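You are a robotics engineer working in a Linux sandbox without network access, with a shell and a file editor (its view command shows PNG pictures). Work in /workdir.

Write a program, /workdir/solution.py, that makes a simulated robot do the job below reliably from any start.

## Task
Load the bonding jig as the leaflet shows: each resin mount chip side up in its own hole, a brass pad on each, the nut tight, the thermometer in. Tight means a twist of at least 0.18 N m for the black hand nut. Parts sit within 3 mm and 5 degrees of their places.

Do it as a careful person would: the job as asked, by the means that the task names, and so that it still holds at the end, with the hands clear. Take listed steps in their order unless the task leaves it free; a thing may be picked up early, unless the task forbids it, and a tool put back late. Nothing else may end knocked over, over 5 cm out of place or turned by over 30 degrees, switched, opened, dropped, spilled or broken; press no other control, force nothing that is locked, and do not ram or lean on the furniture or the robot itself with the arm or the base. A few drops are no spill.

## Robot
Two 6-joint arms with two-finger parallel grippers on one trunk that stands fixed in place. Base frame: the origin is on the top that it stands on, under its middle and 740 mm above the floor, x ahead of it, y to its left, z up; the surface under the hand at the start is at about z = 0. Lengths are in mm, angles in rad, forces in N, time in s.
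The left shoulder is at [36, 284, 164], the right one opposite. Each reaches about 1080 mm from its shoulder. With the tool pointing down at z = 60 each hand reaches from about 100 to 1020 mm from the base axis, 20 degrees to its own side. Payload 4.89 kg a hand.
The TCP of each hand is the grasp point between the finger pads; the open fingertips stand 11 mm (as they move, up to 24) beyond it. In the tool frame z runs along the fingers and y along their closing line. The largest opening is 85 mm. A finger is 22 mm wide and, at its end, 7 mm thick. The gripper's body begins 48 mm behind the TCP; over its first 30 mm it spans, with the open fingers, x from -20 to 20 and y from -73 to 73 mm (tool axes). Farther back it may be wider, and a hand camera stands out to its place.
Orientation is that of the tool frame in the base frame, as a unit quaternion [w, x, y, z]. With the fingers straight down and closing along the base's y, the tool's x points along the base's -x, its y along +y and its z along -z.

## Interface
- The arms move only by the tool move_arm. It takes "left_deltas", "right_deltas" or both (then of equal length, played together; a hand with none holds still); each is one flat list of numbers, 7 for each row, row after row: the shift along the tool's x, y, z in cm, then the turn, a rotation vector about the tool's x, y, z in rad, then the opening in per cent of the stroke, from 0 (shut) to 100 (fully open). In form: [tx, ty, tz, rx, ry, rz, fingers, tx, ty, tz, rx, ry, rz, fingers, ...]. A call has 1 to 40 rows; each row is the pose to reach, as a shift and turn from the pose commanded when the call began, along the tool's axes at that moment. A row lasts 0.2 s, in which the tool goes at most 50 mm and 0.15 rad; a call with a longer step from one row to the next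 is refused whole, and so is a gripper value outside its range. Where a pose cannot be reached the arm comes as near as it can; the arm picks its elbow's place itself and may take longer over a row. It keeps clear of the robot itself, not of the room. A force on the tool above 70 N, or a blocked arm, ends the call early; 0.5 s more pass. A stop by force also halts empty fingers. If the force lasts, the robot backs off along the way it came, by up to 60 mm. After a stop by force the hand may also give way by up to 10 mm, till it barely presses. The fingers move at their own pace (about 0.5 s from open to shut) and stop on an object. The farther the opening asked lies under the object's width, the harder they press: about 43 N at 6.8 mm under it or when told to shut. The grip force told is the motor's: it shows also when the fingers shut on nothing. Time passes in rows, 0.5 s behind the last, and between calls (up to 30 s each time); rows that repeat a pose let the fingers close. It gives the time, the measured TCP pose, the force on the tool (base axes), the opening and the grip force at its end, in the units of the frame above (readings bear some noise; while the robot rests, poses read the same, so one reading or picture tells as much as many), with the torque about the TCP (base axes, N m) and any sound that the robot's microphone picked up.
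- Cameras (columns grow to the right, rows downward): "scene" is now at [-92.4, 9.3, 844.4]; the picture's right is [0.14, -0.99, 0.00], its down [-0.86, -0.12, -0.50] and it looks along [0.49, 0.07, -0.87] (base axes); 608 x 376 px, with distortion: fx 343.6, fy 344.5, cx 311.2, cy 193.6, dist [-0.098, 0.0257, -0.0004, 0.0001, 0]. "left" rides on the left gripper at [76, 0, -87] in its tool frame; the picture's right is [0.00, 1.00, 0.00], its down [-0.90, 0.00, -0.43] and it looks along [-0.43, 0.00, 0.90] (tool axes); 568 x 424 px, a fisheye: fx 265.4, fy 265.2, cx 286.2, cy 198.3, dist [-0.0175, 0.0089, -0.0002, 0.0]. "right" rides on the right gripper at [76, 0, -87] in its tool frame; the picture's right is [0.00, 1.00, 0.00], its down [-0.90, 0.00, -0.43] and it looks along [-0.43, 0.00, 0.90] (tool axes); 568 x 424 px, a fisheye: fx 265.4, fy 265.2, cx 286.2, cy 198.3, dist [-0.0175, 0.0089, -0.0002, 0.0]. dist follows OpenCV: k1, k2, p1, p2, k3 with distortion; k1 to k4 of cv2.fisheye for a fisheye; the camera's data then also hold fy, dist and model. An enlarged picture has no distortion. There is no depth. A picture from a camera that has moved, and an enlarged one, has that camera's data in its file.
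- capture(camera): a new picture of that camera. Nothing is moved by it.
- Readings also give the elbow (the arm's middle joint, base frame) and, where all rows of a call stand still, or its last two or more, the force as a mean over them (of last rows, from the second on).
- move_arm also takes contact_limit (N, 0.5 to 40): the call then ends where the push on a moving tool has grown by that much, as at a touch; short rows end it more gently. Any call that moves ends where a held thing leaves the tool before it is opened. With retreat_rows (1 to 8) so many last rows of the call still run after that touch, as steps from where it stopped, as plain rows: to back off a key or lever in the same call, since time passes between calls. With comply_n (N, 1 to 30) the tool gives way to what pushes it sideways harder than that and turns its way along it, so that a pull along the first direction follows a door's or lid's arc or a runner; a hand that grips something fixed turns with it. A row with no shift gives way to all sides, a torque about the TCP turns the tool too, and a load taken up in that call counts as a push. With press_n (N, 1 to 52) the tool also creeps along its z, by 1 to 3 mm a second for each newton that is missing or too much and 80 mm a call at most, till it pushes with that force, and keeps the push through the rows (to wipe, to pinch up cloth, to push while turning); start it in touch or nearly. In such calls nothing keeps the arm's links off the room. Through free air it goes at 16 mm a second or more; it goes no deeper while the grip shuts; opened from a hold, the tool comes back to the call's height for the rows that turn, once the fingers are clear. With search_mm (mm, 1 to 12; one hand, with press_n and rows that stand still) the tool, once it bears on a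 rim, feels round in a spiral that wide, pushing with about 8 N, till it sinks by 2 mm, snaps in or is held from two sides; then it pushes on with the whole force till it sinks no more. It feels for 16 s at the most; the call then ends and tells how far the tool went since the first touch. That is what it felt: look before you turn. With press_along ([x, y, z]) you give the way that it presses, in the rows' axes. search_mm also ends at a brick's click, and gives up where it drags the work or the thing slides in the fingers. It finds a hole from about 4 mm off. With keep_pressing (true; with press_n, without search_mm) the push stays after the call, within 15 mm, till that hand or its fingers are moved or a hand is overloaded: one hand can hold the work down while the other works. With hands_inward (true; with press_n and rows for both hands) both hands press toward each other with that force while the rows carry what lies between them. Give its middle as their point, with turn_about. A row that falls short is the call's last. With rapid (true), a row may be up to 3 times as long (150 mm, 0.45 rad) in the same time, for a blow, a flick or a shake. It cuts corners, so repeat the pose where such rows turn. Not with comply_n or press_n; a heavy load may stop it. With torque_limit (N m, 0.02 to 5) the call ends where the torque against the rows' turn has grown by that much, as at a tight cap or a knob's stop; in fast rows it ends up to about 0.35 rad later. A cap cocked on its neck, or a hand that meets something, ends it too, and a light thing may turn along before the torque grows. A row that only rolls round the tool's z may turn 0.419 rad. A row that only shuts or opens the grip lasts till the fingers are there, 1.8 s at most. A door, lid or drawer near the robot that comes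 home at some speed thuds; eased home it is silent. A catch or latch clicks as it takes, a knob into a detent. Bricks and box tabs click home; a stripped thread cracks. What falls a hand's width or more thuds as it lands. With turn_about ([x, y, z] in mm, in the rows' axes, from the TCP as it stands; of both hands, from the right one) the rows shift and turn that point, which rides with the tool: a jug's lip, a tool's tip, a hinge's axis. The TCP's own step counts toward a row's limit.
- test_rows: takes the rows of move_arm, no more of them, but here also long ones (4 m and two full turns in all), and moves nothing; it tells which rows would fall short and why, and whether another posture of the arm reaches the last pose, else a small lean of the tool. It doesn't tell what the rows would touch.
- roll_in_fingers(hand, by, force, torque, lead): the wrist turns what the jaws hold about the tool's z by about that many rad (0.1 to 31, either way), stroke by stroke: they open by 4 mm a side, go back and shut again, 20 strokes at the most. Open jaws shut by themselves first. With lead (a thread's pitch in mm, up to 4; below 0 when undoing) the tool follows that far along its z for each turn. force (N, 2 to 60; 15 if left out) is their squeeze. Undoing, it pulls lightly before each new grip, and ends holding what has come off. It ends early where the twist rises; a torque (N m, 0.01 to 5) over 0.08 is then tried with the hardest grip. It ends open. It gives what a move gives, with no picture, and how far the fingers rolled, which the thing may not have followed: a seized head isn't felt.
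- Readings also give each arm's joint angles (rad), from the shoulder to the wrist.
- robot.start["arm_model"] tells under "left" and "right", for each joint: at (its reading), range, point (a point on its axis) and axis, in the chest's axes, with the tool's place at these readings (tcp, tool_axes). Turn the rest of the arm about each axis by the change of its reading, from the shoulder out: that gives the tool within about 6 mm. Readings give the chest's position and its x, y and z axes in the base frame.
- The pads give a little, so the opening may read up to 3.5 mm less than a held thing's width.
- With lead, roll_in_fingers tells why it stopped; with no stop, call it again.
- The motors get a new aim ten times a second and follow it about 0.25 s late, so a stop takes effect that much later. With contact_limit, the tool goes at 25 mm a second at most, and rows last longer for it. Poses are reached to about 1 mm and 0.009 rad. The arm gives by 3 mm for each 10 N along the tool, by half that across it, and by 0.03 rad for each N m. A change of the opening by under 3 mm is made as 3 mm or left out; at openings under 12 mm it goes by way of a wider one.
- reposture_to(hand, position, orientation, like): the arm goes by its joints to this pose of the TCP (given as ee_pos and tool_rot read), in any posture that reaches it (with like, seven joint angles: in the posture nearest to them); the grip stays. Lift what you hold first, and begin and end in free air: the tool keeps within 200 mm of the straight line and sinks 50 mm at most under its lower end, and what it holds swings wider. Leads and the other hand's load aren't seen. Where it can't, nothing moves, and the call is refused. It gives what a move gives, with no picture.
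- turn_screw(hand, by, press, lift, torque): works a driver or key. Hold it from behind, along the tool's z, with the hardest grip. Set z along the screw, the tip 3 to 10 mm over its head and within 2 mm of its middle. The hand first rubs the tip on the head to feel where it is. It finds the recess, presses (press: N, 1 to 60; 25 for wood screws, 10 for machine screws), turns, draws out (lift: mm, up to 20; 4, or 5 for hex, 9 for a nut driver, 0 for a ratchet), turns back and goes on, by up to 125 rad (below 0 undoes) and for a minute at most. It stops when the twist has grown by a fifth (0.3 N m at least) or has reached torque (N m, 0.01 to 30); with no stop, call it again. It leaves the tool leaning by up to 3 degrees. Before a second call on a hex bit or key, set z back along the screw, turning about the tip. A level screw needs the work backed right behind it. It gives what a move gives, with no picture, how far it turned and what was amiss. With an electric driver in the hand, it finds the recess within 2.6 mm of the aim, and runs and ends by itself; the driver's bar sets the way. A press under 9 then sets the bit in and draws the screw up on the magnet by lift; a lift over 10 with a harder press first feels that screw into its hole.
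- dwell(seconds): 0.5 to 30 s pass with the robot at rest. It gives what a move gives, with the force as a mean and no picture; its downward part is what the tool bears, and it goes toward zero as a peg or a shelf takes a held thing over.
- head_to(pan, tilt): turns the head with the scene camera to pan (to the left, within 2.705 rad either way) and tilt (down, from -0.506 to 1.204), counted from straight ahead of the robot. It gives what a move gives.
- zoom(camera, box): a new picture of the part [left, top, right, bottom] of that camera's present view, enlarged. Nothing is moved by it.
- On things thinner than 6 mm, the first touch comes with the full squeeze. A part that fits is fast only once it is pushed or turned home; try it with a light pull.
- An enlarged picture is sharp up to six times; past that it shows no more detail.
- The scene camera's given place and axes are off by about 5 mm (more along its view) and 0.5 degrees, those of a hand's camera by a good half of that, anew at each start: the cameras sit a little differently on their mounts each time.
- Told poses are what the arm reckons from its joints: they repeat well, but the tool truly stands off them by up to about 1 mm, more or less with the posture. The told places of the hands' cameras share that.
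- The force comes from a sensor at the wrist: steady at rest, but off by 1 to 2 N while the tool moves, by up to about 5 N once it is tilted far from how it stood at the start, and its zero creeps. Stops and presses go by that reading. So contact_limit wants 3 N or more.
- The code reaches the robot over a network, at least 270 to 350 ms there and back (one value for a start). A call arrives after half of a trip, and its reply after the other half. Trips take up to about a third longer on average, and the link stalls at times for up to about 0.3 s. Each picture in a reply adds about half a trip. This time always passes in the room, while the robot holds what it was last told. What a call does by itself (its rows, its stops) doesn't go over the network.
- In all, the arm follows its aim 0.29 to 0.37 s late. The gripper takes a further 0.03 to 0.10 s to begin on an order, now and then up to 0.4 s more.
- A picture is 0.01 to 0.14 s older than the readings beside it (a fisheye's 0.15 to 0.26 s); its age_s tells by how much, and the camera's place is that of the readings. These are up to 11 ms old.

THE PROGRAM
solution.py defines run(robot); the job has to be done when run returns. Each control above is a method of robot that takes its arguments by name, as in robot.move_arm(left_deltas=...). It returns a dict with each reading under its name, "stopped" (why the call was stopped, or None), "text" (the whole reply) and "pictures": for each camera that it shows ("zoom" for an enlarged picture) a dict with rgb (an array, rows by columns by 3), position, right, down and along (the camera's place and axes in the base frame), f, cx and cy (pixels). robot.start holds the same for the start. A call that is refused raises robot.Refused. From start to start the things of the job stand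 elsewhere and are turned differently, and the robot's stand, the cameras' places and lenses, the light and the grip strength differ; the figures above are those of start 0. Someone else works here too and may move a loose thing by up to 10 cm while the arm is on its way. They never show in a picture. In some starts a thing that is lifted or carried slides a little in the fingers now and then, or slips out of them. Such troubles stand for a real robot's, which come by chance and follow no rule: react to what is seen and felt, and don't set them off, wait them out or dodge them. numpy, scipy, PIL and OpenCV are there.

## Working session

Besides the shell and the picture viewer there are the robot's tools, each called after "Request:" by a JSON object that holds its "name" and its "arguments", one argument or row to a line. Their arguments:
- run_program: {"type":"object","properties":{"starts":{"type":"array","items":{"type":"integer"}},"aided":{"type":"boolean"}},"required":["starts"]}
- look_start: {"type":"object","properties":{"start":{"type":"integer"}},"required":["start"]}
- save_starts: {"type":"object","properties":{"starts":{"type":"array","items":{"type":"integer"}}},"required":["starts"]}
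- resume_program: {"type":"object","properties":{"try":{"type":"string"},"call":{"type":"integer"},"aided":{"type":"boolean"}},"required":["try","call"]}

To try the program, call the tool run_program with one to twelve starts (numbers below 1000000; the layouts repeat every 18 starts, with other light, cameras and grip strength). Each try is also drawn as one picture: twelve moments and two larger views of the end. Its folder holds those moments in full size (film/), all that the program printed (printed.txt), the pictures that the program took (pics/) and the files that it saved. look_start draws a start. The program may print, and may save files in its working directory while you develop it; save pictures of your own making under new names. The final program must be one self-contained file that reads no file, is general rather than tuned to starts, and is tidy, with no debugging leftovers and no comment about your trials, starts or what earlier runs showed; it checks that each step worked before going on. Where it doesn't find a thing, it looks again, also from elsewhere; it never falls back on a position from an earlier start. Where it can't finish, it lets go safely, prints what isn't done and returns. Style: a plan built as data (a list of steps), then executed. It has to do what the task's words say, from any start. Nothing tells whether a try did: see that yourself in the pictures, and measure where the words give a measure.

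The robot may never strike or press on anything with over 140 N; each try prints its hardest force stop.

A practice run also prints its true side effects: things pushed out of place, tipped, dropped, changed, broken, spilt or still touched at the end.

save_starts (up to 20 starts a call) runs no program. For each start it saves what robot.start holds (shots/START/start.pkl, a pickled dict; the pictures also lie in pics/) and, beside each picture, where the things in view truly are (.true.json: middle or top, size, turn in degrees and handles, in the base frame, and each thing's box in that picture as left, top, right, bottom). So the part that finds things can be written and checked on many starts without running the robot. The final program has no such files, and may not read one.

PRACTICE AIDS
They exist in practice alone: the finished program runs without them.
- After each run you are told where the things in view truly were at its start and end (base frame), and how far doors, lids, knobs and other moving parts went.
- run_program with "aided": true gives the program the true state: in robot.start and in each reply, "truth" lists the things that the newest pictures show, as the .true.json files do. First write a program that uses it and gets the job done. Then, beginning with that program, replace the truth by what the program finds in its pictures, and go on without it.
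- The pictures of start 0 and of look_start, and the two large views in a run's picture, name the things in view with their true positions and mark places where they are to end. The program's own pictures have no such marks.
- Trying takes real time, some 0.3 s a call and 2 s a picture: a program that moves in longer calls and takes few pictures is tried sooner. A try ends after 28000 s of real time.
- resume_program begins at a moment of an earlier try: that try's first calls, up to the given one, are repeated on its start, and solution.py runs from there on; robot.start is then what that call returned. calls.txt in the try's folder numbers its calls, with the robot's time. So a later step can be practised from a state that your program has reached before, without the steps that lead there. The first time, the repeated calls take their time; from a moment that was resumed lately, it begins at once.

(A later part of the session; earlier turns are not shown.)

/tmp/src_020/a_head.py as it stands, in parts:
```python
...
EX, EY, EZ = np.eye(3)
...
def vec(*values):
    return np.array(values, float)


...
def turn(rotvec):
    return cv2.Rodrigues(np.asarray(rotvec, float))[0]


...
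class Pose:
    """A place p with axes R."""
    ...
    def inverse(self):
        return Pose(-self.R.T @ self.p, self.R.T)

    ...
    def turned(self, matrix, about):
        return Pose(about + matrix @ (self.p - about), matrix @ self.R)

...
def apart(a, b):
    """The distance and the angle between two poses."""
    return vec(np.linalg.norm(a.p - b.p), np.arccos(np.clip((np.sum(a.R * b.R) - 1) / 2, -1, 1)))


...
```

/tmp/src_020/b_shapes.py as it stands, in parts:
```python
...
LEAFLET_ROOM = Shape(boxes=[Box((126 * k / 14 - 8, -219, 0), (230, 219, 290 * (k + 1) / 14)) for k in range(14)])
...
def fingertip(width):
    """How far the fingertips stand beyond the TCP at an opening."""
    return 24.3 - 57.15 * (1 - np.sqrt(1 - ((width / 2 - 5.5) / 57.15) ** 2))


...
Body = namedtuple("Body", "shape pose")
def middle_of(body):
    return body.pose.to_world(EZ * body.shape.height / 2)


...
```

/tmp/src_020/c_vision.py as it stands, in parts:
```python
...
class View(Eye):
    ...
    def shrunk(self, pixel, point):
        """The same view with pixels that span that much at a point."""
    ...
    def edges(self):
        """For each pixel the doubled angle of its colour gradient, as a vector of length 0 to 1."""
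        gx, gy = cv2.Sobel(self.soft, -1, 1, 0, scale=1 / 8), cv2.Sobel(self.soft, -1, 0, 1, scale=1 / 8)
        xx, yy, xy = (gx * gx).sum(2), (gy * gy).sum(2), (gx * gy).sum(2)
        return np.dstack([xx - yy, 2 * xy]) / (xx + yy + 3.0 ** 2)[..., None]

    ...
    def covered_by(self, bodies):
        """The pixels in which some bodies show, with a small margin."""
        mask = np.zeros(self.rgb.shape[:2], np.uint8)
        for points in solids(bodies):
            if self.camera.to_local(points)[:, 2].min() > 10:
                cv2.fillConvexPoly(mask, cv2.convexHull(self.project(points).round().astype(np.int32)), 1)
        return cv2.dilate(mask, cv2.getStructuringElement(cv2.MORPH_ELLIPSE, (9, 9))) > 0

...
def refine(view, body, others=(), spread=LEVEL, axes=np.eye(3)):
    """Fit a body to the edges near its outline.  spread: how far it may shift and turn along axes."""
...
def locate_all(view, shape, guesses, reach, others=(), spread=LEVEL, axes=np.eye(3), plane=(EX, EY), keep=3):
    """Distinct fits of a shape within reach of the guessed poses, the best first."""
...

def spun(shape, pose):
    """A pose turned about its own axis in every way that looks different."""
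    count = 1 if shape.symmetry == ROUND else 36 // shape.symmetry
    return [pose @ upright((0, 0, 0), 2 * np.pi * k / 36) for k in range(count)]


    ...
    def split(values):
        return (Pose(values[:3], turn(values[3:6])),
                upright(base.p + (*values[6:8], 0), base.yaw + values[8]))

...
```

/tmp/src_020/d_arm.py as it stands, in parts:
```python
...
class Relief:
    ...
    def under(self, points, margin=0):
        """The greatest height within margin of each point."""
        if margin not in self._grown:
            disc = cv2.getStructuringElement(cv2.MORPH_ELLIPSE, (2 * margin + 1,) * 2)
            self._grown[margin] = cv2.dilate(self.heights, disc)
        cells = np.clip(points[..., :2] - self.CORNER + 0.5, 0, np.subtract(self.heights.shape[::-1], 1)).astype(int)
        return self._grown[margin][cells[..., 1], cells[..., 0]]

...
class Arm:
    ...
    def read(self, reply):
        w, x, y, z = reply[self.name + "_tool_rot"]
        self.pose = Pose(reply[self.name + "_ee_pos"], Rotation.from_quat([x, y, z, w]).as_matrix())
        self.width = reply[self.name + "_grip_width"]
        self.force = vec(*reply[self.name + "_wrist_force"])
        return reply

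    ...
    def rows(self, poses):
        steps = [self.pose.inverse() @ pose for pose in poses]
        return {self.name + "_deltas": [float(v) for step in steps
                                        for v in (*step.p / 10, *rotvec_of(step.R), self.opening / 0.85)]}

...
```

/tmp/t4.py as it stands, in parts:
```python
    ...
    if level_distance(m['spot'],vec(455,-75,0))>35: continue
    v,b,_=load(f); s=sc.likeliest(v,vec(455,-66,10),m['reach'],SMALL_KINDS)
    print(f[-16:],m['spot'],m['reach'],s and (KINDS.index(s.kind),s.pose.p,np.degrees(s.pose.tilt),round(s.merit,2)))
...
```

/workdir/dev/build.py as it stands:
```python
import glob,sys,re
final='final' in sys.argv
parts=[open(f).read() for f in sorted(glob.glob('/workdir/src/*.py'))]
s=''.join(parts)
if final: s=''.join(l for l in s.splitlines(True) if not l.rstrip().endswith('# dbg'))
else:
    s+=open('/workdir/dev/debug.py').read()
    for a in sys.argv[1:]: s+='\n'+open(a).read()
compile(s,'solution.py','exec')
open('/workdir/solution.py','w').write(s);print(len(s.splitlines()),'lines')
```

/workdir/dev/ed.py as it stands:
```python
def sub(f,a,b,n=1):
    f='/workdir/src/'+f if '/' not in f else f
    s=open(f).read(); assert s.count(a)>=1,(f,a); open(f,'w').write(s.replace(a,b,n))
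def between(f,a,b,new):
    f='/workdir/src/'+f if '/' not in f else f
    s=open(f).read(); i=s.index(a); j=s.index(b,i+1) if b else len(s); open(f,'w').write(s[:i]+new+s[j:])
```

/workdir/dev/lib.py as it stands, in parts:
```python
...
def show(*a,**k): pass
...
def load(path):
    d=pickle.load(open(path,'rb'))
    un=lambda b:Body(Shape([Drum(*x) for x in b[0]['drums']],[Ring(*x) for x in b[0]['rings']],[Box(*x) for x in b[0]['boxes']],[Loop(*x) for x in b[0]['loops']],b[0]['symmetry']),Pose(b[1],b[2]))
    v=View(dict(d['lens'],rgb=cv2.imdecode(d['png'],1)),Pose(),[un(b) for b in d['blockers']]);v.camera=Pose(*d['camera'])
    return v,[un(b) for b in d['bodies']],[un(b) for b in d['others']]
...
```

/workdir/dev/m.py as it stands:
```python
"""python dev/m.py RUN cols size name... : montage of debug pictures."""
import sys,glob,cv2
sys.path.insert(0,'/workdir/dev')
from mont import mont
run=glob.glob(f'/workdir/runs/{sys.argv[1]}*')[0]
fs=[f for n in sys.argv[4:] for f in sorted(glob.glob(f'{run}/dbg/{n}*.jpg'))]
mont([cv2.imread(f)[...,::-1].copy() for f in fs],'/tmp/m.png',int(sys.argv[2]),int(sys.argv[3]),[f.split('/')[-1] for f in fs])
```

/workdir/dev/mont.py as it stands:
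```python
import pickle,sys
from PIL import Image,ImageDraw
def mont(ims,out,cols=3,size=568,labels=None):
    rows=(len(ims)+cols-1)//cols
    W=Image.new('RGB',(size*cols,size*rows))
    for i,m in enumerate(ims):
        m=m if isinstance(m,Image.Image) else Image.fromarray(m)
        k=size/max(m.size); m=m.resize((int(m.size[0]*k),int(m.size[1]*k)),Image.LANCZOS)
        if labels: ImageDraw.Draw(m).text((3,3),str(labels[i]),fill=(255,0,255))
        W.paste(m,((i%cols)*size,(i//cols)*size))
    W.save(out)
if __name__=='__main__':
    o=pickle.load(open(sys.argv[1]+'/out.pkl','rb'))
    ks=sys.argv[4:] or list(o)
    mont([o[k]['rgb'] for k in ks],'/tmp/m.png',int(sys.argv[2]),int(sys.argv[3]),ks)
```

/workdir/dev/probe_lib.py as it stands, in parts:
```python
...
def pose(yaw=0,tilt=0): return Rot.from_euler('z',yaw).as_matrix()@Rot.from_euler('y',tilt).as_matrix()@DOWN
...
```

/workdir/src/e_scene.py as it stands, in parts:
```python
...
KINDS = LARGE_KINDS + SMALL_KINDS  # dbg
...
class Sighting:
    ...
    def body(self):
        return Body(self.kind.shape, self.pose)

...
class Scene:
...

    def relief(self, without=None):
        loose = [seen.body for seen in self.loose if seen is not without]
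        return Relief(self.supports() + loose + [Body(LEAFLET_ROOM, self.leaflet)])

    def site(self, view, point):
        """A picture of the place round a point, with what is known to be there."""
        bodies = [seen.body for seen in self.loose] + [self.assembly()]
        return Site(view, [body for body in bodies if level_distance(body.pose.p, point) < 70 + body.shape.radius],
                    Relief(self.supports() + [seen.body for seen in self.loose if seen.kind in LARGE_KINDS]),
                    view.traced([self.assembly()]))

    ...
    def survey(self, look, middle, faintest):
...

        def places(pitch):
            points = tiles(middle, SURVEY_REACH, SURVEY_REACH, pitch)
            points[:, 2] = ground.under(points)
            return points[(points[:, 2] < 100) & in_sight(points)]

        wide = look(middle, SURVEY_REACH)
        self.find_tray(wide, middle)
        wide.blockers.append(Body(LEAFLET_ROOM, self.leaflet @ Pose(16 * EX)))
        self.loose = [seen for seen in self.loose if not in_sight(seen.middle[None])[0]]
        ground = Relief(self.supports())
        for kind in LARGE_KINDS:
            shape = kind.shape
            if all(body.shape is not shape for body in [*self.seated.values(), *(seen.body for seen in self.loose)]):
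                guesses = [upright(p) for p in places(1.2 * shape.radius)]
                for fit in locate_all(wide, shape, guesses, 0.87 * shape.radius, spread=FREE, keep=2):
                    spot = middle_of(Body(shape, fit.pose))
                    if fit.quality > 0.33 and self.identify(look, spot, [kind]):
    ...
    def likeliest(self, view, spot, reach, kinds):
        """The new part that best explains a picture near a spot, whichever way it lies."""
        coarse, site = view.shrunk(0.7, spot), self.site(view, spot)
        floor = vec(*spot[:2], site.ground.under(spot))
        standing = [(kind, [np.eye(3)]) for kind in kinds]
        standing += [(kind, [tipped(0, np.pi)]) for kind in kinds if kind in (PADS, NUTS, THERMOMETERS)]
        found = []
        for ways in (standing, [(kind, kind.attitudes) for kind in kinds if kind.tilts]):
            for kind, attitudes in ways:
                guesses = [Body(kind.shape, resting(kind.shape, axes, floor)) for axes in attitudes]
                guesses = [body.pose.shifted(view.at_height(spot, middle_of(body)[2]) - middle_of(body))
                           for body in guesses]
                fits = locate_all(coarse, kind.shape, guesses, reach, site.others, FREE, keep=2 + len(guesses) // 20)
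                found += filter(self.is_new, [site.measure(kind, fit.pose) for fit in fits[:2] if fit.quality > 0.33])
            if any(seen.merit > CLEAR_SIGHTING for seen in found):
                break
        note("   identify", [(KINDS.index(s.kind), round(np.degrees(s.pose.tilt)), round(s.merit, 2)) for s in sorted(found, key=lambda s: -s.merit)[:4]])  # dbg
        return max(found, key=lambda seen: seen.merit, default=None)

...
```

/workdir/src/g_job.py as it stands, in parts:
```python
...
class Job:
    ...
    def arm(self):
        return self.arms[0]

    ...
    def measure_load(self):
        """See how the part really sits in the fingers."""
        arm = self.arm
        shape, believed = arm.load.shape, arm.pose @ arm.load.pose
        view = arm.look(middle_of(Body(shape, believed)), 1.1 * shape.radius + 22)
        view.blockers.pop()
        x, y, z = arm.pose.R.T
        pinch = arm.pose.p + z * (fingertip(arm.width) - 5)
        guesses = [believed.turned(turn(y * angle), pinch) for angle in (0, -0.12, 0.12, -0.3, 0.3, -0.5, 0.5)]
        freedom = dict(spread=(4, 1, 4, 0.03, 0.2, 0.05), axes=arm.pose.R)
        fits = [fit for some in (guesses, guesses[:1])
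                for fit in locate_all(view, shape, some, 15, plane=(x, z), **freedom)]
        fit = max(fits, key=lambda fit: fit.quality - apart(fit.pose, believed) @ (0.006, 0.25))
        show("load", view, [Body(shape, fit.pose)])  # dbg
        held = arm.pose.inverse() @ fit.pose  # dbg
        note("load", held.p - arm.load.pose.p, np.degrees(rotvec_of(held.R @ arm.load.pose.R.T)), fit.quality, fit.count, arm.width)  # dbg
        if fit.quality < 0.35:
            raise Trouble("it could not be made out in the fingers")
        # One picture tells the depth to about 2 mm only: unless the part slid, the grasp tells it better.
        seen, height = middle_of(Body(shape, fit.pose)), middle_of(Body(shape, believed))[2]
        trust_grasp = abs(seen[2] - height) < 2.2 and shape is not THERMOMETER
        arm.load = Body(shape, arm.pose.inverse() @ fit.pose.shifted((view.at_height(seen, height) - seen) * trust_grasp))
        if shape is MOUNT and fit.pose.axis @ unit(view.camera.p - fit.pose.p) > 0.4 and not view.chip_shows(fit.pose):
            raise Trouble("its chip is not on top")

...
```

View /tmp/m.png

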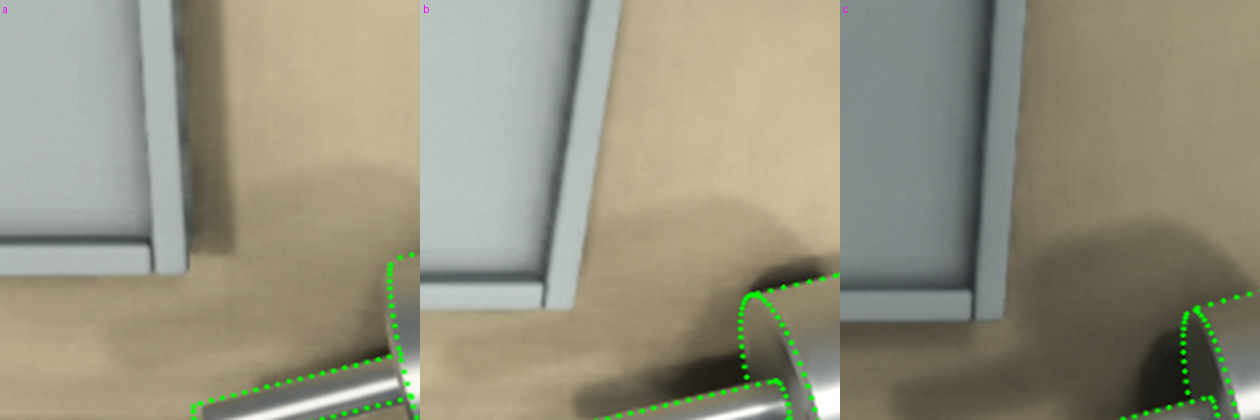

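```bash
cd /workdir; python - <<'E'
import sys; sys.path.insert(0,'dev')
from ed import *
sub('e_scene.py','''        wide.blockers.append(Body(LEAFLET_ROOM, self.leaflet @ Pose(16 * EX)))
''','''        wide.blockers.append(self.leaflet_face())
''')
sub('e_scene.py','''    def relief(self, without=None):''','''    def leaflet_face(self):
        """A body that covers the leaflet's print, but not the table at its foot."""
        return Body(LEAFLET_ROOM, self.leaflet @ Pose(16 * EX))

    def relief(self, without=None):''')
sub('e_scene.py','''        floor = vec(*spot[:2], site.ground.under(spot))
''','''        coarse.edges[coarse.covered_by([self.leaflet_face()])] = 0
        floor = vec(*spot[:2], site.ground.under(spot))
''')
E
sed -i "s/vec(455,-66,10)/vec(452,-68,10)/" /tmp/t4.py; python /tmp/t4.py 2>&1 | tail -8 | cut -c1-200; cat dev/t_ident.py
```

```text
370_identify.pkl [433.2 -82.6  10. ] 30 (7, array([458.31, -92.3 ,  12.77]), np.float64(89.61551364055481), np.float64(0.7))
463_identify.pkl [424.89 -85.68  10.  ] 30 (4, array([448.45, -64.18,  11.45]), np.float64(83.0988907846461), np.float64(0.3))
472_identify.pkl [430.89 -86.68  10.  ] 30 (7, array([419.1 , -99.66,   9.82]), np.float64(70.02382422985258), np.float64(0.32))
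476_identify.pkl [442.89 -58.68  10.  ] 30 (5, array([447.33, -69.69,   0.  ]), np.float64(0.0), np.float64(0.17))
False 90.0 12.340438700022881 4.5 11.999999999999996 0.261883404272818 0.0 1.1523048877716064
True 0.0 2.546342103484353 0 27 0.6399999999999997 0.5499999999999998 1.2674076557159424
"""python dev/t_ident.py RUNDIR... : re-run identify on saved crops (neighbours and trays as saved)."""
import sys,time; sys.path.insert(0,'/workdir/dev')
import lib
from lib import *
NAMES='disc plate mount pad sleeve washer nut thermo holder'.split()
def scene_of(run,call=0):
    sts=[pickle.load(open(f,'rb')) for f in glob.glob(f'/workdir/runs/{run}/state/*.pkl')]; sts.sort(key=lambda s:s['calls'])
    st=([s for s in sts if s['calls']<=call] or sts[:1])[-1]
    sc=Scene(); sc.jig,sc.leaflet,sc.trays=Pose(*st['jig']),Pose(*st['leaflet']),[Pose(*t) for t in st['trays']]
    sc.seated={PLAN[k].part:Body(PLAN[k].kind.shape,Pose(PLAN[k].seat)) for k in st['done'] if PLAN[k].kind}
    return sc
if __name__=='__main__':
    ims,labs=[],[]
    for arg in sys.argv[1:]:
        run,*only=arg.split(':')
        sc=scene_of(run); calls={l.split()[4][4:7]:int(l.split()[0]) for l in open(f'/workdir/runs/{run}/log.txt') if ' pic ' in l}
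        if only and '-' in only[0]: a,b=only[0].split('-'); only=[','.join('%03d'%k for k in range(int(a),int(b)+1))]; sc=scene_of(run,calls[a])
        for f in sorted(glob.glob(f'/workdir/runs/{run}/dbg/*identify.pkl')):
            n=f.split('/')[-1][:3]
            if only and n not in only[0].split(','): continue
            v,b,o=load(f); more=pickle.load(open(f,'rb'))['more']
            big=v.pixel_size(more['spot'])*568>150 and b and b[0].shape.radius>40
            kinds=[DISCS if b[0].shape.radius>65 else PLATES] if big else SMALL_KINDS
            if more.get('reach',30)<30: continue
            msg=[]; lib.note=lambda *a: msg.append(a) if 'identify' in a[0] else None
            t=time.time(); n0=len(sc.loose); sc.identify(lambda p,r:v,more['spot'],kinds); new=sc.loose[n0:]
            print(run[4:],n,'%.1fs'%(time.time()-t),'+'+','.join(NAMES[KINDS.index(s.kind)] for s in new),' '.join('%s/%d/%.2f'%(NAMES[k],t,m) for k,t,m in msg[-1][1][:3]))
            ims.append(draw(v,[s.body for s in new])[40:-40,40:-40]); labs.append(n+' '+','.join(NAMES[KINDS.index(s.kind)]+'%.2f'%s.merit for s in new))
    cols=int(np.ceil(np.sqrt(len(ims)*1.5)))
    mont(ims,'/tmp/m.png',cols,min(400,1800//cols),labs)
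```

```bash
cd /workdir; python dev/build.py
```

```text
1921 lines
```

Request:
{"name": "run_program", "arguments": {
  "starts": [36,43,26,29]
}}

```text
start 36: the program ran to its end; ended at 917 s after 389 calls; force stops 0; side effects: none; picture: runs/021_start36/film.png
truly, at the start (base frame, mm): bonding jig base middle [390.0, 70.0, 58.0], turned -90.0 degrees; white locating disc middle [455.0, 355.0, 21.0], turned -90.0 degrees; red resin mount middle [275.0, 327.0, 18.0], turned 101.0 degrees; black resin mount middle [350.0, 395.0, 18.0], turned -90.0 degrees; yellow resin mount middle [287.0, 245.0, 18.0], turned -90.0 degrees; green resin mount middle [350.0, 245.0, 18.0], turned -90.0 degrees; orange resin mount middle [350.0, 320.0, 18.0], turned -90.0 degrees; blue resin mount middle [291.0, 421.0, 18.0], turned 77.0 degrees; brass pressure pad middle [354.0, -105.0, 23.0], turned -90.0 degrees; brass pressure pad middle [354.0, -180.0, 23.0], turned -90.0 degrees; brass pressure pad middle [354.0, -255.0, 23.0], turned -90.0 degrees; brass pressure pad middle [286.0, -105.0, 23.0], turned -90.0 degrees; brass pressure pad middle [268.0, -162.0, 23.0], turned -56.0 degrees; brass pressure pad middle [286.0, -255.0, 23.0], turned -90.0 degrees; pressure plate middle [465.0, -118.0, 19.0], turned -90.0 degrees; red buffer sleeve middle [505.0, -225.0, 16.0], turned -90.0 degrees
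truly, at the end (base frame, mm): bonding jig base middle [389.0, 70.0, 58.0], turned -90.0 degrees; white locating disc middle [389.0, 69.0, 34.0], turned -90.0 degrees; red resin mount middle [389.0, 22.0, 31.0], turned 95.0 degrees; black resin mount middle [431.0, 46.0, 31.0], turned -122.0 degrees; yellow resin mount middle [431.0, 93.0, 31.0], turned -94.0 degrees; green resin mount middle [389.0, 118.0, 31.0], turned -119.0 degrees; orange resin mount middle [348.0, 94.0, 31.0], turned -87.0 degrees; blue resin mount middle [348.0, 45.0, 31.0], turned 1.0 degrees; brass pressure pad middle [347.0, 45.0, 52.0], turned -90.0 degrees; brass pressure pad middle [389.0, 118.0, 52.0], turned -90.0 degrees; brass pressure pad middle [431.0, 45.0, 52.0], turned -92.0 degrees; brass pressure pad middle [348.0, 94.0, 52.0], turned -91.0 degrees; brass pressure pad middle [431.0, 93.0, 52.0], turned -27.0 degrees; brass pressure pad middle [390.0, 22.0, 52.0], turned -61.0 degrees; pressure plate middle [389.0, 70.0, 61.0], turned -90.0 degrees; red buffer sleeve middle [390.0, 70.0, 80.0], turned -92.0 degrees
The jig is loaded.

start 43: the program ran to its end; ended at 1114 s after 505 calls; force stops 0; side effects: none; picture: runs/021_start43/film.png
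truly, at the start (base frame, mm): bonding jig base middle [340.0, -30.0, 58.0], turned -90.0 degrees; white locating disc middle [405.0, 255.0, 21.0], turned -90.0 degrees; red resin mount middle [225.0, 222.0, 18.0], turned -53.0 degrees; black resin mount middle [285.0, 329.0, 18.0], turned -45.0 degrees; yellow resin mount middle [237.0, 145.0, 18.0], turned -90.0 degrees; green resin mount middle [300.0, 145.0, 18.0], turned -90.0 degrees; orange resin mount middle [300.0, 220.0, 18.0], turned -90.0 degrees; blue resin mount middle [237.0, 295.0, 18.0], turned -90.0 degrees; brass pressure pad middle [277.0, -271.0, 23.0], turned 70.0 degrees; brass pressure pad middle [408.0, -318.0, 23.0], turned 9.0 degrees; brass pressure pad middle [304.0, -355.0, 23.0], turned -90.0 degrees; brass pressure pad middle [236.0, -205.0, 23.0], turned -90.0 degrees; brass pressure pad middle [213.0, -278.0, 23.0], turned 135.0 degrees; brass pressure pad middle [236.0, -355.0, 23.0], turned -90.0 degrees; pressure plate middle [415.0, -218.0, 19.0], turned -90.0 degrees; red buffer sleeve middle [455.0, -325.0, 16.0], turned -90.0 degrees
truly, at the end (base frame, mm): bonding jig base middle [339.0, -31.0, 58.0], turned -90.0 degrees; white locating disc middle [339.0, -30.0, 34.0], turned -90.0 degrees; red resin mount middle [339.0, -79.0, 31.0], turned -141.0 degrees; black resin mount middle [381.0, -55.0, 31.0], turned -78.0 degrees; yellow resin mount middle [381.0, -7.0, 31.0], turned -73.0 degrees; green resin mount middle [340.0, 18.0, 31.0], turned -122.0 degrees; orange resin mount middle [297.0, -6.0, 31.0], turned -88.0 degrees; blue resin mount middle [297.0, -54.0, 31.0], turned -122.0 degrees; brass pressure pad middle [298.0, -6.0, 52.0], turned 69.0 degrees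; brass pressure pad middle [381.0, -7.0, 52.0], turned 10.0 degrees; brass pressure pad middle [381.0, -55.0, 52.0], turned -89.0 degrees; brass pressure pad middle [298.0, -55.0, 52.0], turned -90.0 degrees; brass pressure pad middle [340.0, 17.0, 52.0], turned 119.0 degrees; brass pressure pad middle [340.0, -79.0, 52.0], turned -60.0 degrees; pressure plate middle [339.0, -31.0, 61.0], turned -90.0 degrees; red buffer sleeve middle [338.0, -31.0, 80.0], turned 168.0 degrees
While trying to place the pad on the green mount: it slipped out of the fingers
While trying to place the buffer sleeve: it sits badly in the fingers
While trying to place the washer: the fingers did not get hold of it
While trying to place the washer: it slipped out of the fingers
The jig is loaded.

start 26: the program ran to its end; ended at 983 s after 420 calls; force stops 0; side effects: none; picture: runs/021_start26/film.png
truly, at the start (base frame, mm): bonding jig base middle [340.0, 120.0, 58.0], turned -90.0 degrees; white locating disc middle [405.0, 405.0, 21.0], turned -90.0 degrees; red resin mount middle [237.0, 370.0, 18.0], turned -90.0 degrees; black resin mount middle [299.0, 462.0, 18.0], turned 128.0 degrees; yellow resin mount middle [237.0, 295.0, 18.0], turned -90.0 degrees; green resin mount middle [300.0, 295.0, 18.0], turned -90.0 degrees; orange resin mount middle [300.0, 370.0, 18.0], turned -90.0 degrees; blue resin mount middle [248.0, 459.0, 18.0], turned 87.0 degrees; brass pressure pad middle [304.0, -55.0, 23.0], turned -90.0 degrees; brass pressure pad middle [304.0, -130.0, 23.0], turned -90.0 degrees; brass pressure pad middle [304.0, -205.0, 23.0], turned -90.0 degrees; brass pressure pad middle [236.0, -55.0, 23.0], turned -90.0 degrees; brass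 pressure pad middle [236.0, -130.0, 23.0], turned -90.0 degrees; brass pressure pad middle [221.0, -238.0, 23.0], turned 96.0 degrees; pressure plate middle [415.0, -68.0, 19.0], turned -90.0 degrees; red buffer sleeve middle [464.0, -185.0, 16.0], turned 38.0 degrees
truly, at the end (base frame, mm): bonding jig base middle [340.0, 120.0, 58.0], turned -90.0 degrees; white locating disc middle [339.0, 120.0, 34.0], turned -90.0 degrees; red resin mount middle [339.0, 72.0, 31.0], turned -85.0 degrees; black resin mount middle [380.0, 96.0, 31.0], turned 111.0 degrees; yellow resin mount middle [381.0, 144.0, 31.0], turned -63.0 degrees; green resin mount middle [339.0, 168.0, 31.0], turned -94.0 degrees; orange resin mount middle [297.0, 144.0, 31.0], turned 179.0 degrees; blue resin mount middle [297.0, 96.0, 31.0], turned 11.0 degrees; brass pressure pad middle [298.0, 96.0, 52.0], turned -90.0 degrees; brass pressure pad middle [339.0, 167.0, 52.0], turned -89.0 degrees; brass pressure pad middle [381.0, 96.0, 52.0], turned -91.0 degrees; brass pressure pad middle [297.0, 143.0, 52.0], turned -91.0 degrees; brass pressure pad middle [381.0, 144.0, 52.0], turned -60.0 degrees; brass pressure pad middle [340.0, 72.0, 52.0], turned 96.0 degrees; pressure plate middle [340.0, 119.0, 61.0], turned -90.0 degrees; red buffer sleeve middle [339.0, 120.0, 80.0], turned 51.0 degrees
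While trying to place the buffer sleeve: it slipped out of the fingers
The jig is loaded.

start 29: the program ran to its end; ended at 898 s after 386 calls; force stops 0; side effects: none; picture: runs/021_start29/film.png
truly, at the start (base frame, mm): bonding jig base middle [390.0, 170.0, 58.0], turned -90.0 degrees; white locating disc middle [455.0, 455.0, 21.0], turned -90.0 degrees; red resin mount middle [281.0, 462.0, 18.0], turned 10.0 degrees; black resin mount middle [335.0, 484.0, 18.0], turned 77.0 degrees; yellow resin mount middle [287.0, 345.0, 18.0], turned -90.0 degrees; green resin mount middle [350.0, 345.0, 18.0], turned -90.0 degrees; orange resin mount middle [331.0, 434.0, 18.0], turned 113.0 degrees; blue resin mount middle [224.0, 569.0, 10.0], turned 42.0 degrees; brass pressure pad middle [354.0, -5.0, 23.0], turned -90.0 degrees; brass pressure pad middle [354.0, -80.0, 23.0], turned -90.0 degrees; brass pressure pad middle [354.0, -155.0, 23.0], turned -90.0 degrees; brass pressure pad middle [286.0, -5.0, 23.0], turned -90.0 degrees; brass pressure pad middle [286.0, -80.0, 23.0], turned -90.0 degrees; brass pressure pad middle [286.0, -155.0, 23.0], turned -90.0 degrees; pressure plate middle [465.0, -18.0, 19.0], turned -90.0 degrees; red buffer sleeve middle [505.0, -125.0, 16.0], turned -90.0 degrees
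truly, at the end (base frame, mm): bonding jig base middle [389.0, 171.0, 58.0], turned -90.0 degrees; white locating disc middle [389.0, 170.0, 34.0], turned -90.0 degrees; red resin mount middle [389.0, 122.0, 31.0], turned 115.0 degrees; black resin mount middle [431.0, 145.0, 31.0], turned 13.0 degrees; yellow resin mount middle [430.0, 194.0, 31.0], turned -89.0 degrees; green resin mount middle [390.0, 217.0, 31.0], turned -58.0 degrees; orange resin mount middle [348.0, 195.0, 31.0], turned 115.0 degrees; blue resin mount middle [347.0, 145.0, 31.0], turned -52.0 degrees; brass pressure pad middle [347.0, 145.0, 52.0], turned -89.0 degrees; brass pressure pad middle [389.0, 217.0, 52.0], turned -89.0 degrees; brass pressure pad middle [430.0, 145.0, 52.0], turned -91.0 degrees; brass pressure pad middle [348.0, 194.0, 52.0], turned -90.0 degrees; brass pressure pad middle [431.0, 193.0, 52.0], turned -60.0 degrees; brass pressure pad middle [389.0, 122.0, 52.0], turned -91.0 degrees; pressure plate middle [389.0, 170.0, 61.0], turned -30.0 degrees; red buffer sleeve middle [388.0, 171.0, 80.0], turned -91.0 degrees
The jig is loaded.
```

```bash
cd /workdir; python dev/sum.py 021 | cut -c1-150 | grep -v -e 'again' -e SOUND -e 'STOPPED'; for r in runs/021*; do grep -e ' confirm' $r/log.txt | tail -3 | cut -c18-70 | tr '\n' '|'; grep ' roll ' $r/log.txt | tail -1 | cut -c18-90; done
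```

```text
## 021_start26  420  982.5 1859 finished
38 survey 10 parts; 
69 survey 19 parts; 
319 buffer sleeve | TROUBLE it slipped out of the fingers [436.60,-50.40,157.50]
336 survey 5 parts; 
lowest {'scene': 0.55, 'leaflet': 0.85, 'examine': 0.76, 'jig': 0.75, 'load': 0.73, 'confirm': 0.72, 'unreachable': 4}
## 021_start29  386  897.8 1763 finished
34 survey 10 parts; 
67 survey 18 parts; 
326 washer | transfer left cost 3.712 hold 0 27.800 lean 0.550 0.550 tilt 0.000 0.000 [390,170,88]
340 washer | confirm [-1.76,0.80,1.28] 0.838 0.878 175
lowest {'scene': 0.55, 'leaflet': 0.71, 'examine': 0.74, 'jig': 0.71, 'load': 0.72, 'confirm': 0.79}
## 021_start36  389  917.3 1731 finished
36 survey 10 parts; 
68 survey 18 parts; 
342 washer | confirm [0.84,1.25,-1.18] 2.803 0.800 168
lowest {'scene': 0.52, 'leaflet': 0.7, 'examine': 0.73, 'jig': 0.62, 'load': 0.72, 'confirm': 0.76}
## 021_start43  505 1114.2 2207 finished
35 survey 10 parts; 
67 survey 19 parts; 
230 pad on the green  | TROUBLE it slipped out of the fingers [218.30,-271.20,168.30]
255 survey 10 parts; 
266 pad on the green  | load [-2.82,-0.40,4.30] [-0.37,-0.66,-0.21] 0.503 227 13.900
283 pad on the yellow | load [-2.96,-0.46,6.21] [0.04,5.90,-0.01] 0.417 224 13.600
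289 pad on the yellow | load [2.69,-0.92,-5.55] [0.39,-5.53,-0.06] 0.834 234 13.600
357 buffer sleeve | load [8.19,-0.10,-8.82] [0.68,4.03,-0.14] 0.505 218 24.100
357 buffer sleeve | TROUBLE it sits badly in the fingers [341.60,-30.30,158.50]
376 survey 5 parts; 
402 washer | TROUBLE the fingers did not get hold of it [467.50,-392.50,39.30]
416 survey 4 parts; 5pale[476,-393,10]/9/0.93
417 washer | transfer right cost 0.455 hold 0 27.800 lean 0.067 0.200 tilt 0.156 0.000 [341,-31,88]
426 washer | TROUBLE it slipped out of the fingers [469.30,-386.40,69.40]
440 survey 4 parts; 5pale[485,-385,10]/11/0.91
441 washer | transfer right cost 0.468 hold 0 27.800 lean 0.025 0.200 tilt 0.185 0.000 [341,-31,88]
501 thermometer | searched [0.85,1.43,-2.23] [-11.40,1.20,11.40]
lowest {'scene': 0.56, 'leaflet': 0.76, 'examine': 0.74, 'jig': 0.69, 'load': 0.42, 'confirm': 0.79}
confirm [0.13,0.25,-0.49] 0.054 0.831 184|confirm [-0.08,-0.33,-0.21] 0.073 0.834 174|confirm [0.53,0.25,-0.64] 0.998 0.934 265|roll [339.90,119.70,114.80] 52.800 [0.60,1.80,-1.60] 4.049 4
confirm [0.42,0.20,-0.24] 0.175 0.920 183|confirm [-0.60,0.66,0.07] 0.112 0.888 175|confirm [0.01,0.09,-0.69] 0.364 0.908 320|roll [389.60,170.30,114.20] 52.000 [1.30,-0.50,0.80] 4.503 4
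confirm [-0.26,-0.14,-0.41] 0.265 0.855 183|confirm [-0.69,-0.22,-0.12] 0.459 0.866 178|confirm [-0.19,0.24,-0.51] 0.394 0.922 316|roll [389.60,69.90,116.50] 55.600 [-0.10,0.20,0.40] 4.835 4
confirm [-0.31,-0.01,-0.31] 0.130 0.855 185|confirm [-0.96,-0.08,-0.14] 0.256 0.859 175|confirm [-0.45,0.39,-0.44] 0.323 0.865 319|roll [339.50,-30.60,115.20] 51.900 [-0.20,-0.10,0.80] 4.677 4
```

```bash
cd /workdir; grep -v chip runs/021_start43/log.txt | awk '($1>=262 && $1<=295)||($1>=353&&$1<=358)' | grep -e load -e lowered -e grip | cut -c1-110; python dev/m.py 021_start43 4 330 $(grep 'pic .*load' runs/021_start43/log.txt | awk '$1==266||$1==283||$1==289||$1==357{print substr($5,5,3)}')
```

```text
 263  488.1  751 grip 13.900 [0.10,-0.83,0.92] [-0.30,0.60,1.60]
 266  493.8  763       pic dbg/109_load
 266  493.8  763 load [-2.82,-0.40,4.30] [-0.37,-0.66,-0.21] 0.503 227 13.900
 269  501.8  774 lowered True [0.08,-0.04,-2.12] [-1.10,0.90,0.60] entry 3.245
 280  518.5  793 grip 13.600 [0.75,0.41,0.02] [0,0.40,1]
 283  523.9  804       pic dbg/113_load
 283  523.9  804 load [-2.96,-0.46,6.21] [0.04,5.90,-0.01] 0.417 224 13.600
 286  531.6  817 lowered False [0.60,0.75,-4.20] [-1,-0.50,5.30] entry 3.249
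 289  534.1  826       pic dbg/115_load
 289  534.1  826 load [2.69,-0.92,-5.55] [0.39,-5.53,-0.06] 0.834 234 13.600
 292  541.8  836 lowered True [0.68,0.40,-0.30] [0.10,-0.30,1.40] entry 3.477
 354  651.2  994 grip 24.100 [0.37,-0.13,-0.03] [-0.20,-0.30,1.30]
 357  657.0 1006       pic dbg/131_load
 357  657.0 1006 load [8.19,-0.10,-8.82] [0.68,4.03,-0.14] 0.505 218 24.100
```

View /tmp/m.png

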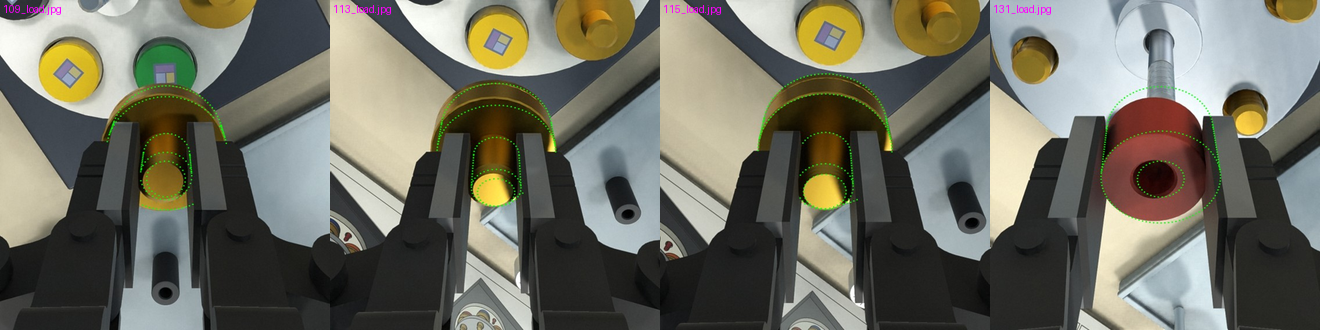

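```bash
cd /workdir; python - <<'E'
import sys; sys.path.insert(0,'dev')
from ed import *
between('g_job.py','''        x, y, z = arm.pose.R.T
''','''        show("load"''','''        fit = fit_in_fingers(view, Body(shape, believed), arm.pose, arm.width)
''')
sub('c_vision.py','''def spun(shape, pose):''','''def fit_in_fingers(view, body, hand, width):
    """Fit a held body, which may have slid or swivelled between the fingers; of like fits, the nearest."""
    x, y, z = hand.R.T
    pinch = hand.p + z * (fingertip(width) - 5)
    guesses = [body.pose.turned(turn(y * angle), pinch) for angle in (0, -0.12, 0.12, -0.3, 0.3, -0.5, 0.5)]
    freedom = dict(spread=(4, 1, 4, 0.03, 0.2, 0.05), axes=hand.R)
    coarse = view.shrunk(0.4, middle_of(body))
    rough = [refine(coarse, body, **freedom), *locate_all(coarse, body.shape, guesses, 15, plane=(x, z), **freedom)]
    fits = [refine(view, Body(body.shape, fit.pose), **freedom) for fit in rough]
    return max(fits, key=lambda fit: fit.quality - apart(fit.pose, body.pose) @ (0.006, 0.25))


def spun(shape, pose):''')
E
cat > dev/t_load.py <<'E'
"""python dev/t_load.py RUNPREFIX... : redo the in-hand fits of saved runs."""
import sys,time,re; sys.path.insert(0,'/workdir/dev')
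from lib import *
SH={round(k.shape.radius*10+k.shape.height):k.shape for k in KINDS}; rows=[]
for run in sorted(r for a in sys.argv[1:] for r in glob.glob(f'/workdir/runs/{a}*')):
    L=open(run+'/log.txt').read().splitlines()
    for a,b in zip(L,L[1:]):
        if ' pic ' not in a or not a.endswith('_load'): continue
        v,(body,),_=load(f'{run}/{a.split()[-1]}.pkl'); n=[float(x) for x in re.findall(r'-?\d+\.?\d*',b.split('load')[1])]
        hand=v.blockers[0].pose; held=hand.inverse()@body.pose; shape=SH[round(body.shape.radius*10+body.shape.height)]
        bel=hand@Pose(held.p-n[:3],turn(-np.radians(n[3:6]))@held.R)
        t=time.time(); f=fit_in_fingers(v,Body(shape,bel),hand,n[8]); d=hand.R.T@(f.pose.p-body.pose.p)
        rows.append((n[6],f.quality,time.time()-t))
        if abs(f.quality-n[6])>.06 or np.linalg.norm(d)>1.2 or f.quality<.62: print(run[-11:],a.split()[-1][4:7],'r%d'%shape.radius,'old',n[6],np.array(n[:3]),'new %.2f'%f.quality,hand.R.T@(f.pose.p-bel.p),'%.1f deg'%np.degrees(apart(f.pose,bel)[1]))
r=np.array(rows); print(len(r),r.mean(0),r.min(0))
E
python dev/t_load.py 015 016 018 019 020 021
```

```text
Traceback (most recent call last):
  File "/workdir/dev/t_load.py", line 9, in <module>
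    v,(body,),_=load(f'{run}/{a.split()[-1]}.pkl'); n=[float(x) for x in re.findall(r'-?\d+\.?\d*',b.split('load')[1])]
                                                                                                   ~~~~~~~~~~~~~~~^^^
IndexError: list index out of range
```

```bash
cd /workdir; sed -i "s/if ' pic ' not in a or not a.endswith('_load'): continue/if ' pic ' not in a or not a.endswith('_load') or ' load ' not in b: continue/" dev/t_load.py; python dev/t_load.py 015 016 018 019 020 021 | cut -c1-130
```

```text
019_start30 207 r13 old 0.753 [ 0.1  -0.01  0.1 ] new 0.75 [ 0.86 -0.03 -1.09] 2.0 deg
020_start22 403 r13 old 0.826 [-0.2  -0.47 -1.91] new 0.88 [ 1.07 -0.11 -0.3 ] 1.5 deg
020_start23 137 r18 old 0.43 [-4.14  0.56  8.13] new 0.82 [-0.5   1.49 -0.05] 0.6 deg
020_start23 173 r18 old 0.487 [ 2.42  0.62 -8.92] new 0.81 [0.01 1.03 0.11] 0.6 deg
020_start23 179 r18 old 0.517 [-8.6  -0.04  8.41] new 0.80 [0.11 1.08 0.76] 0.7 deg
020_start23 181 r18 old 0.695 [ 7.31  0.91 -8.8 ] new 0.80 [ 7.87  1.09 -9.34] 11.6 deg
020_start23 268 r12 old 0.563 [  4.75   0.86 -11.91] new 0.84 [-0.85  1.09  0.91] 0.5 deg
020_start23 286 r12 old 0.526 [-0.69  0.05 -0.07] new 0.84 [-1.2   1.12  0.61] 0.5 deg
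020_start23 359 r19 old 0.745 [-0.62  0.28 -1.55] new 0.84 [-0.67  0.25 -1.07] 6.2 deg
021_start43 109 r18 old 0.503 [-2.82 -0.4   4.3 ] new 0.83 [-0.09 -1.77  0.86] 1.1 deg
021_start43 113 r18 old 0.417 [-2.96 -0.46  6.21] new 0.84 [ 0.03 -1.52  0.27] 0.7 deg
021_start43 131 r12 old 0.505 [ 8.19 -0.1  -8.82] new 0.89 [-0.67 -1.54  1.53] 0.3 deg
021_start43 147 r12 old 0.619 [ 0.56 -0.03 -1.67] new 0.85 [-0.86 -0.87  0.44] 0.4 deg
021_start43 185 r13 old 0.557 [-1.23 -0.78  1.42] new 0.84 [-0.14 -0.96 -0.03] 0.4 deg
175 [0.79 0.81 0.14] [0.42 0.64 0.1 ]
```

```bash
cd /workdir; grep -v -e chip -e ' pic ' -e identify -e spot runs/021_start43/log.txt | awk '$1>=393 && $1<=460' | cut -c1-4,18-150;  python dev/m.py 021_start43 4 330 $(grep 'pic .*examine' runs/021_start43/log.txt | awk '$1>=393&&$1<=460{print substr($5,5,3)}')
```

```text
 393confirm [-0.23,0.22,-0.58] 0.946 0.894 135
 393== place the washer
 394transfer right cost 1.998 hold 0 27.800 lean 0.400 0.400 tilt 0.000 0.000 [341,-31,88]
 396examine [472.42,-395.77,8.00] [-0.23,0.09,0.00] 0.000 0.783 pale
 397transfer right cost 1.958 hold 0 27.800 lean 0.400 0.400 tilt 0.000 0.000 [341,-31,88]
 402grip 0.000 [-0.02,0.35,4.31] [-1.30,-1,8.40]
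 402TROUBLE the fingers did not get hold of it [467.50,-392.50,39.30]
 402== place the washer
 416survey [467.50,-392.50,0] ((5 pale [476,-393,10] 9 0.930) (6 black [396,-396,8] 0 0.910) (7 pale [475,120,8] 0 0.680) (8 black [406,1
 417transfer right cost 0.455 hold 0 27.800 lean 0.067 0.200 tilt 0.156 0.000 [341,-31,88]
 419examine [475.56,-392.89,8.00] [-0.59,0.37,-2.06] 0.000 0.807 pale
 420transfer right cost 2.752 hold 0 27.800 lean 0.550 0.550 tilt 0.000 0.000 [341,-31,88]
 425grip 26.700 [0.14,0.69,1.16] [-0.10,0.10,3]
 426   STOPPED move_arm stopped in row 3 (right hand): the held thing left the tool; the commanded pose is now the measured one
 426TROUBLE it slipped out of the fingers [469.30,-386.40,69.40]
 426== place the washer
 440survey [469.30,-386.40,0] ((5 pale [485,-385,10] 11 0.910) (6 black [403,-395,8] 0 0.890) (7 pale [475,120,8] 0 0.680) (8 black [406,
 441transfer right cost 0.468 hold 0 27.800 lean 0.025 0.200 tilt 0.185 0.000 [341,-31,88]
 443examine [484.49,-385.47,8.00] [-0.27,0.02,-2.39] 0.000 0.786 pale
 444transfer right cost 2.738 hold 0 27.800 lean 0.550 0.550 tilt 0.000 0.000 [341,-31,88]
 449grip 27.500 [0.17,0.55,-0.44] [0,-1.10,1.30]
 451jig [340.54,-30.70,-0.14] 0.001 [-1.03,-0.05,0] 0.691 267
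 452load [0.64,-0.54,-0.91] [0.05,0.14,-0.09] 0.751 197 27.500
 455lowered True [0.44,0.25,0.26] [0.30,-1.50,1.40] entry 28.137
 458confirm [-0.31,0.12,0.50] 1.019 0.877 172
 458== place the hand nut
 459transfer right cost 0.320 hold 0 36.700 lean 0.000 0.000 tilt 0.000 0.000 [341,-31,101]
```

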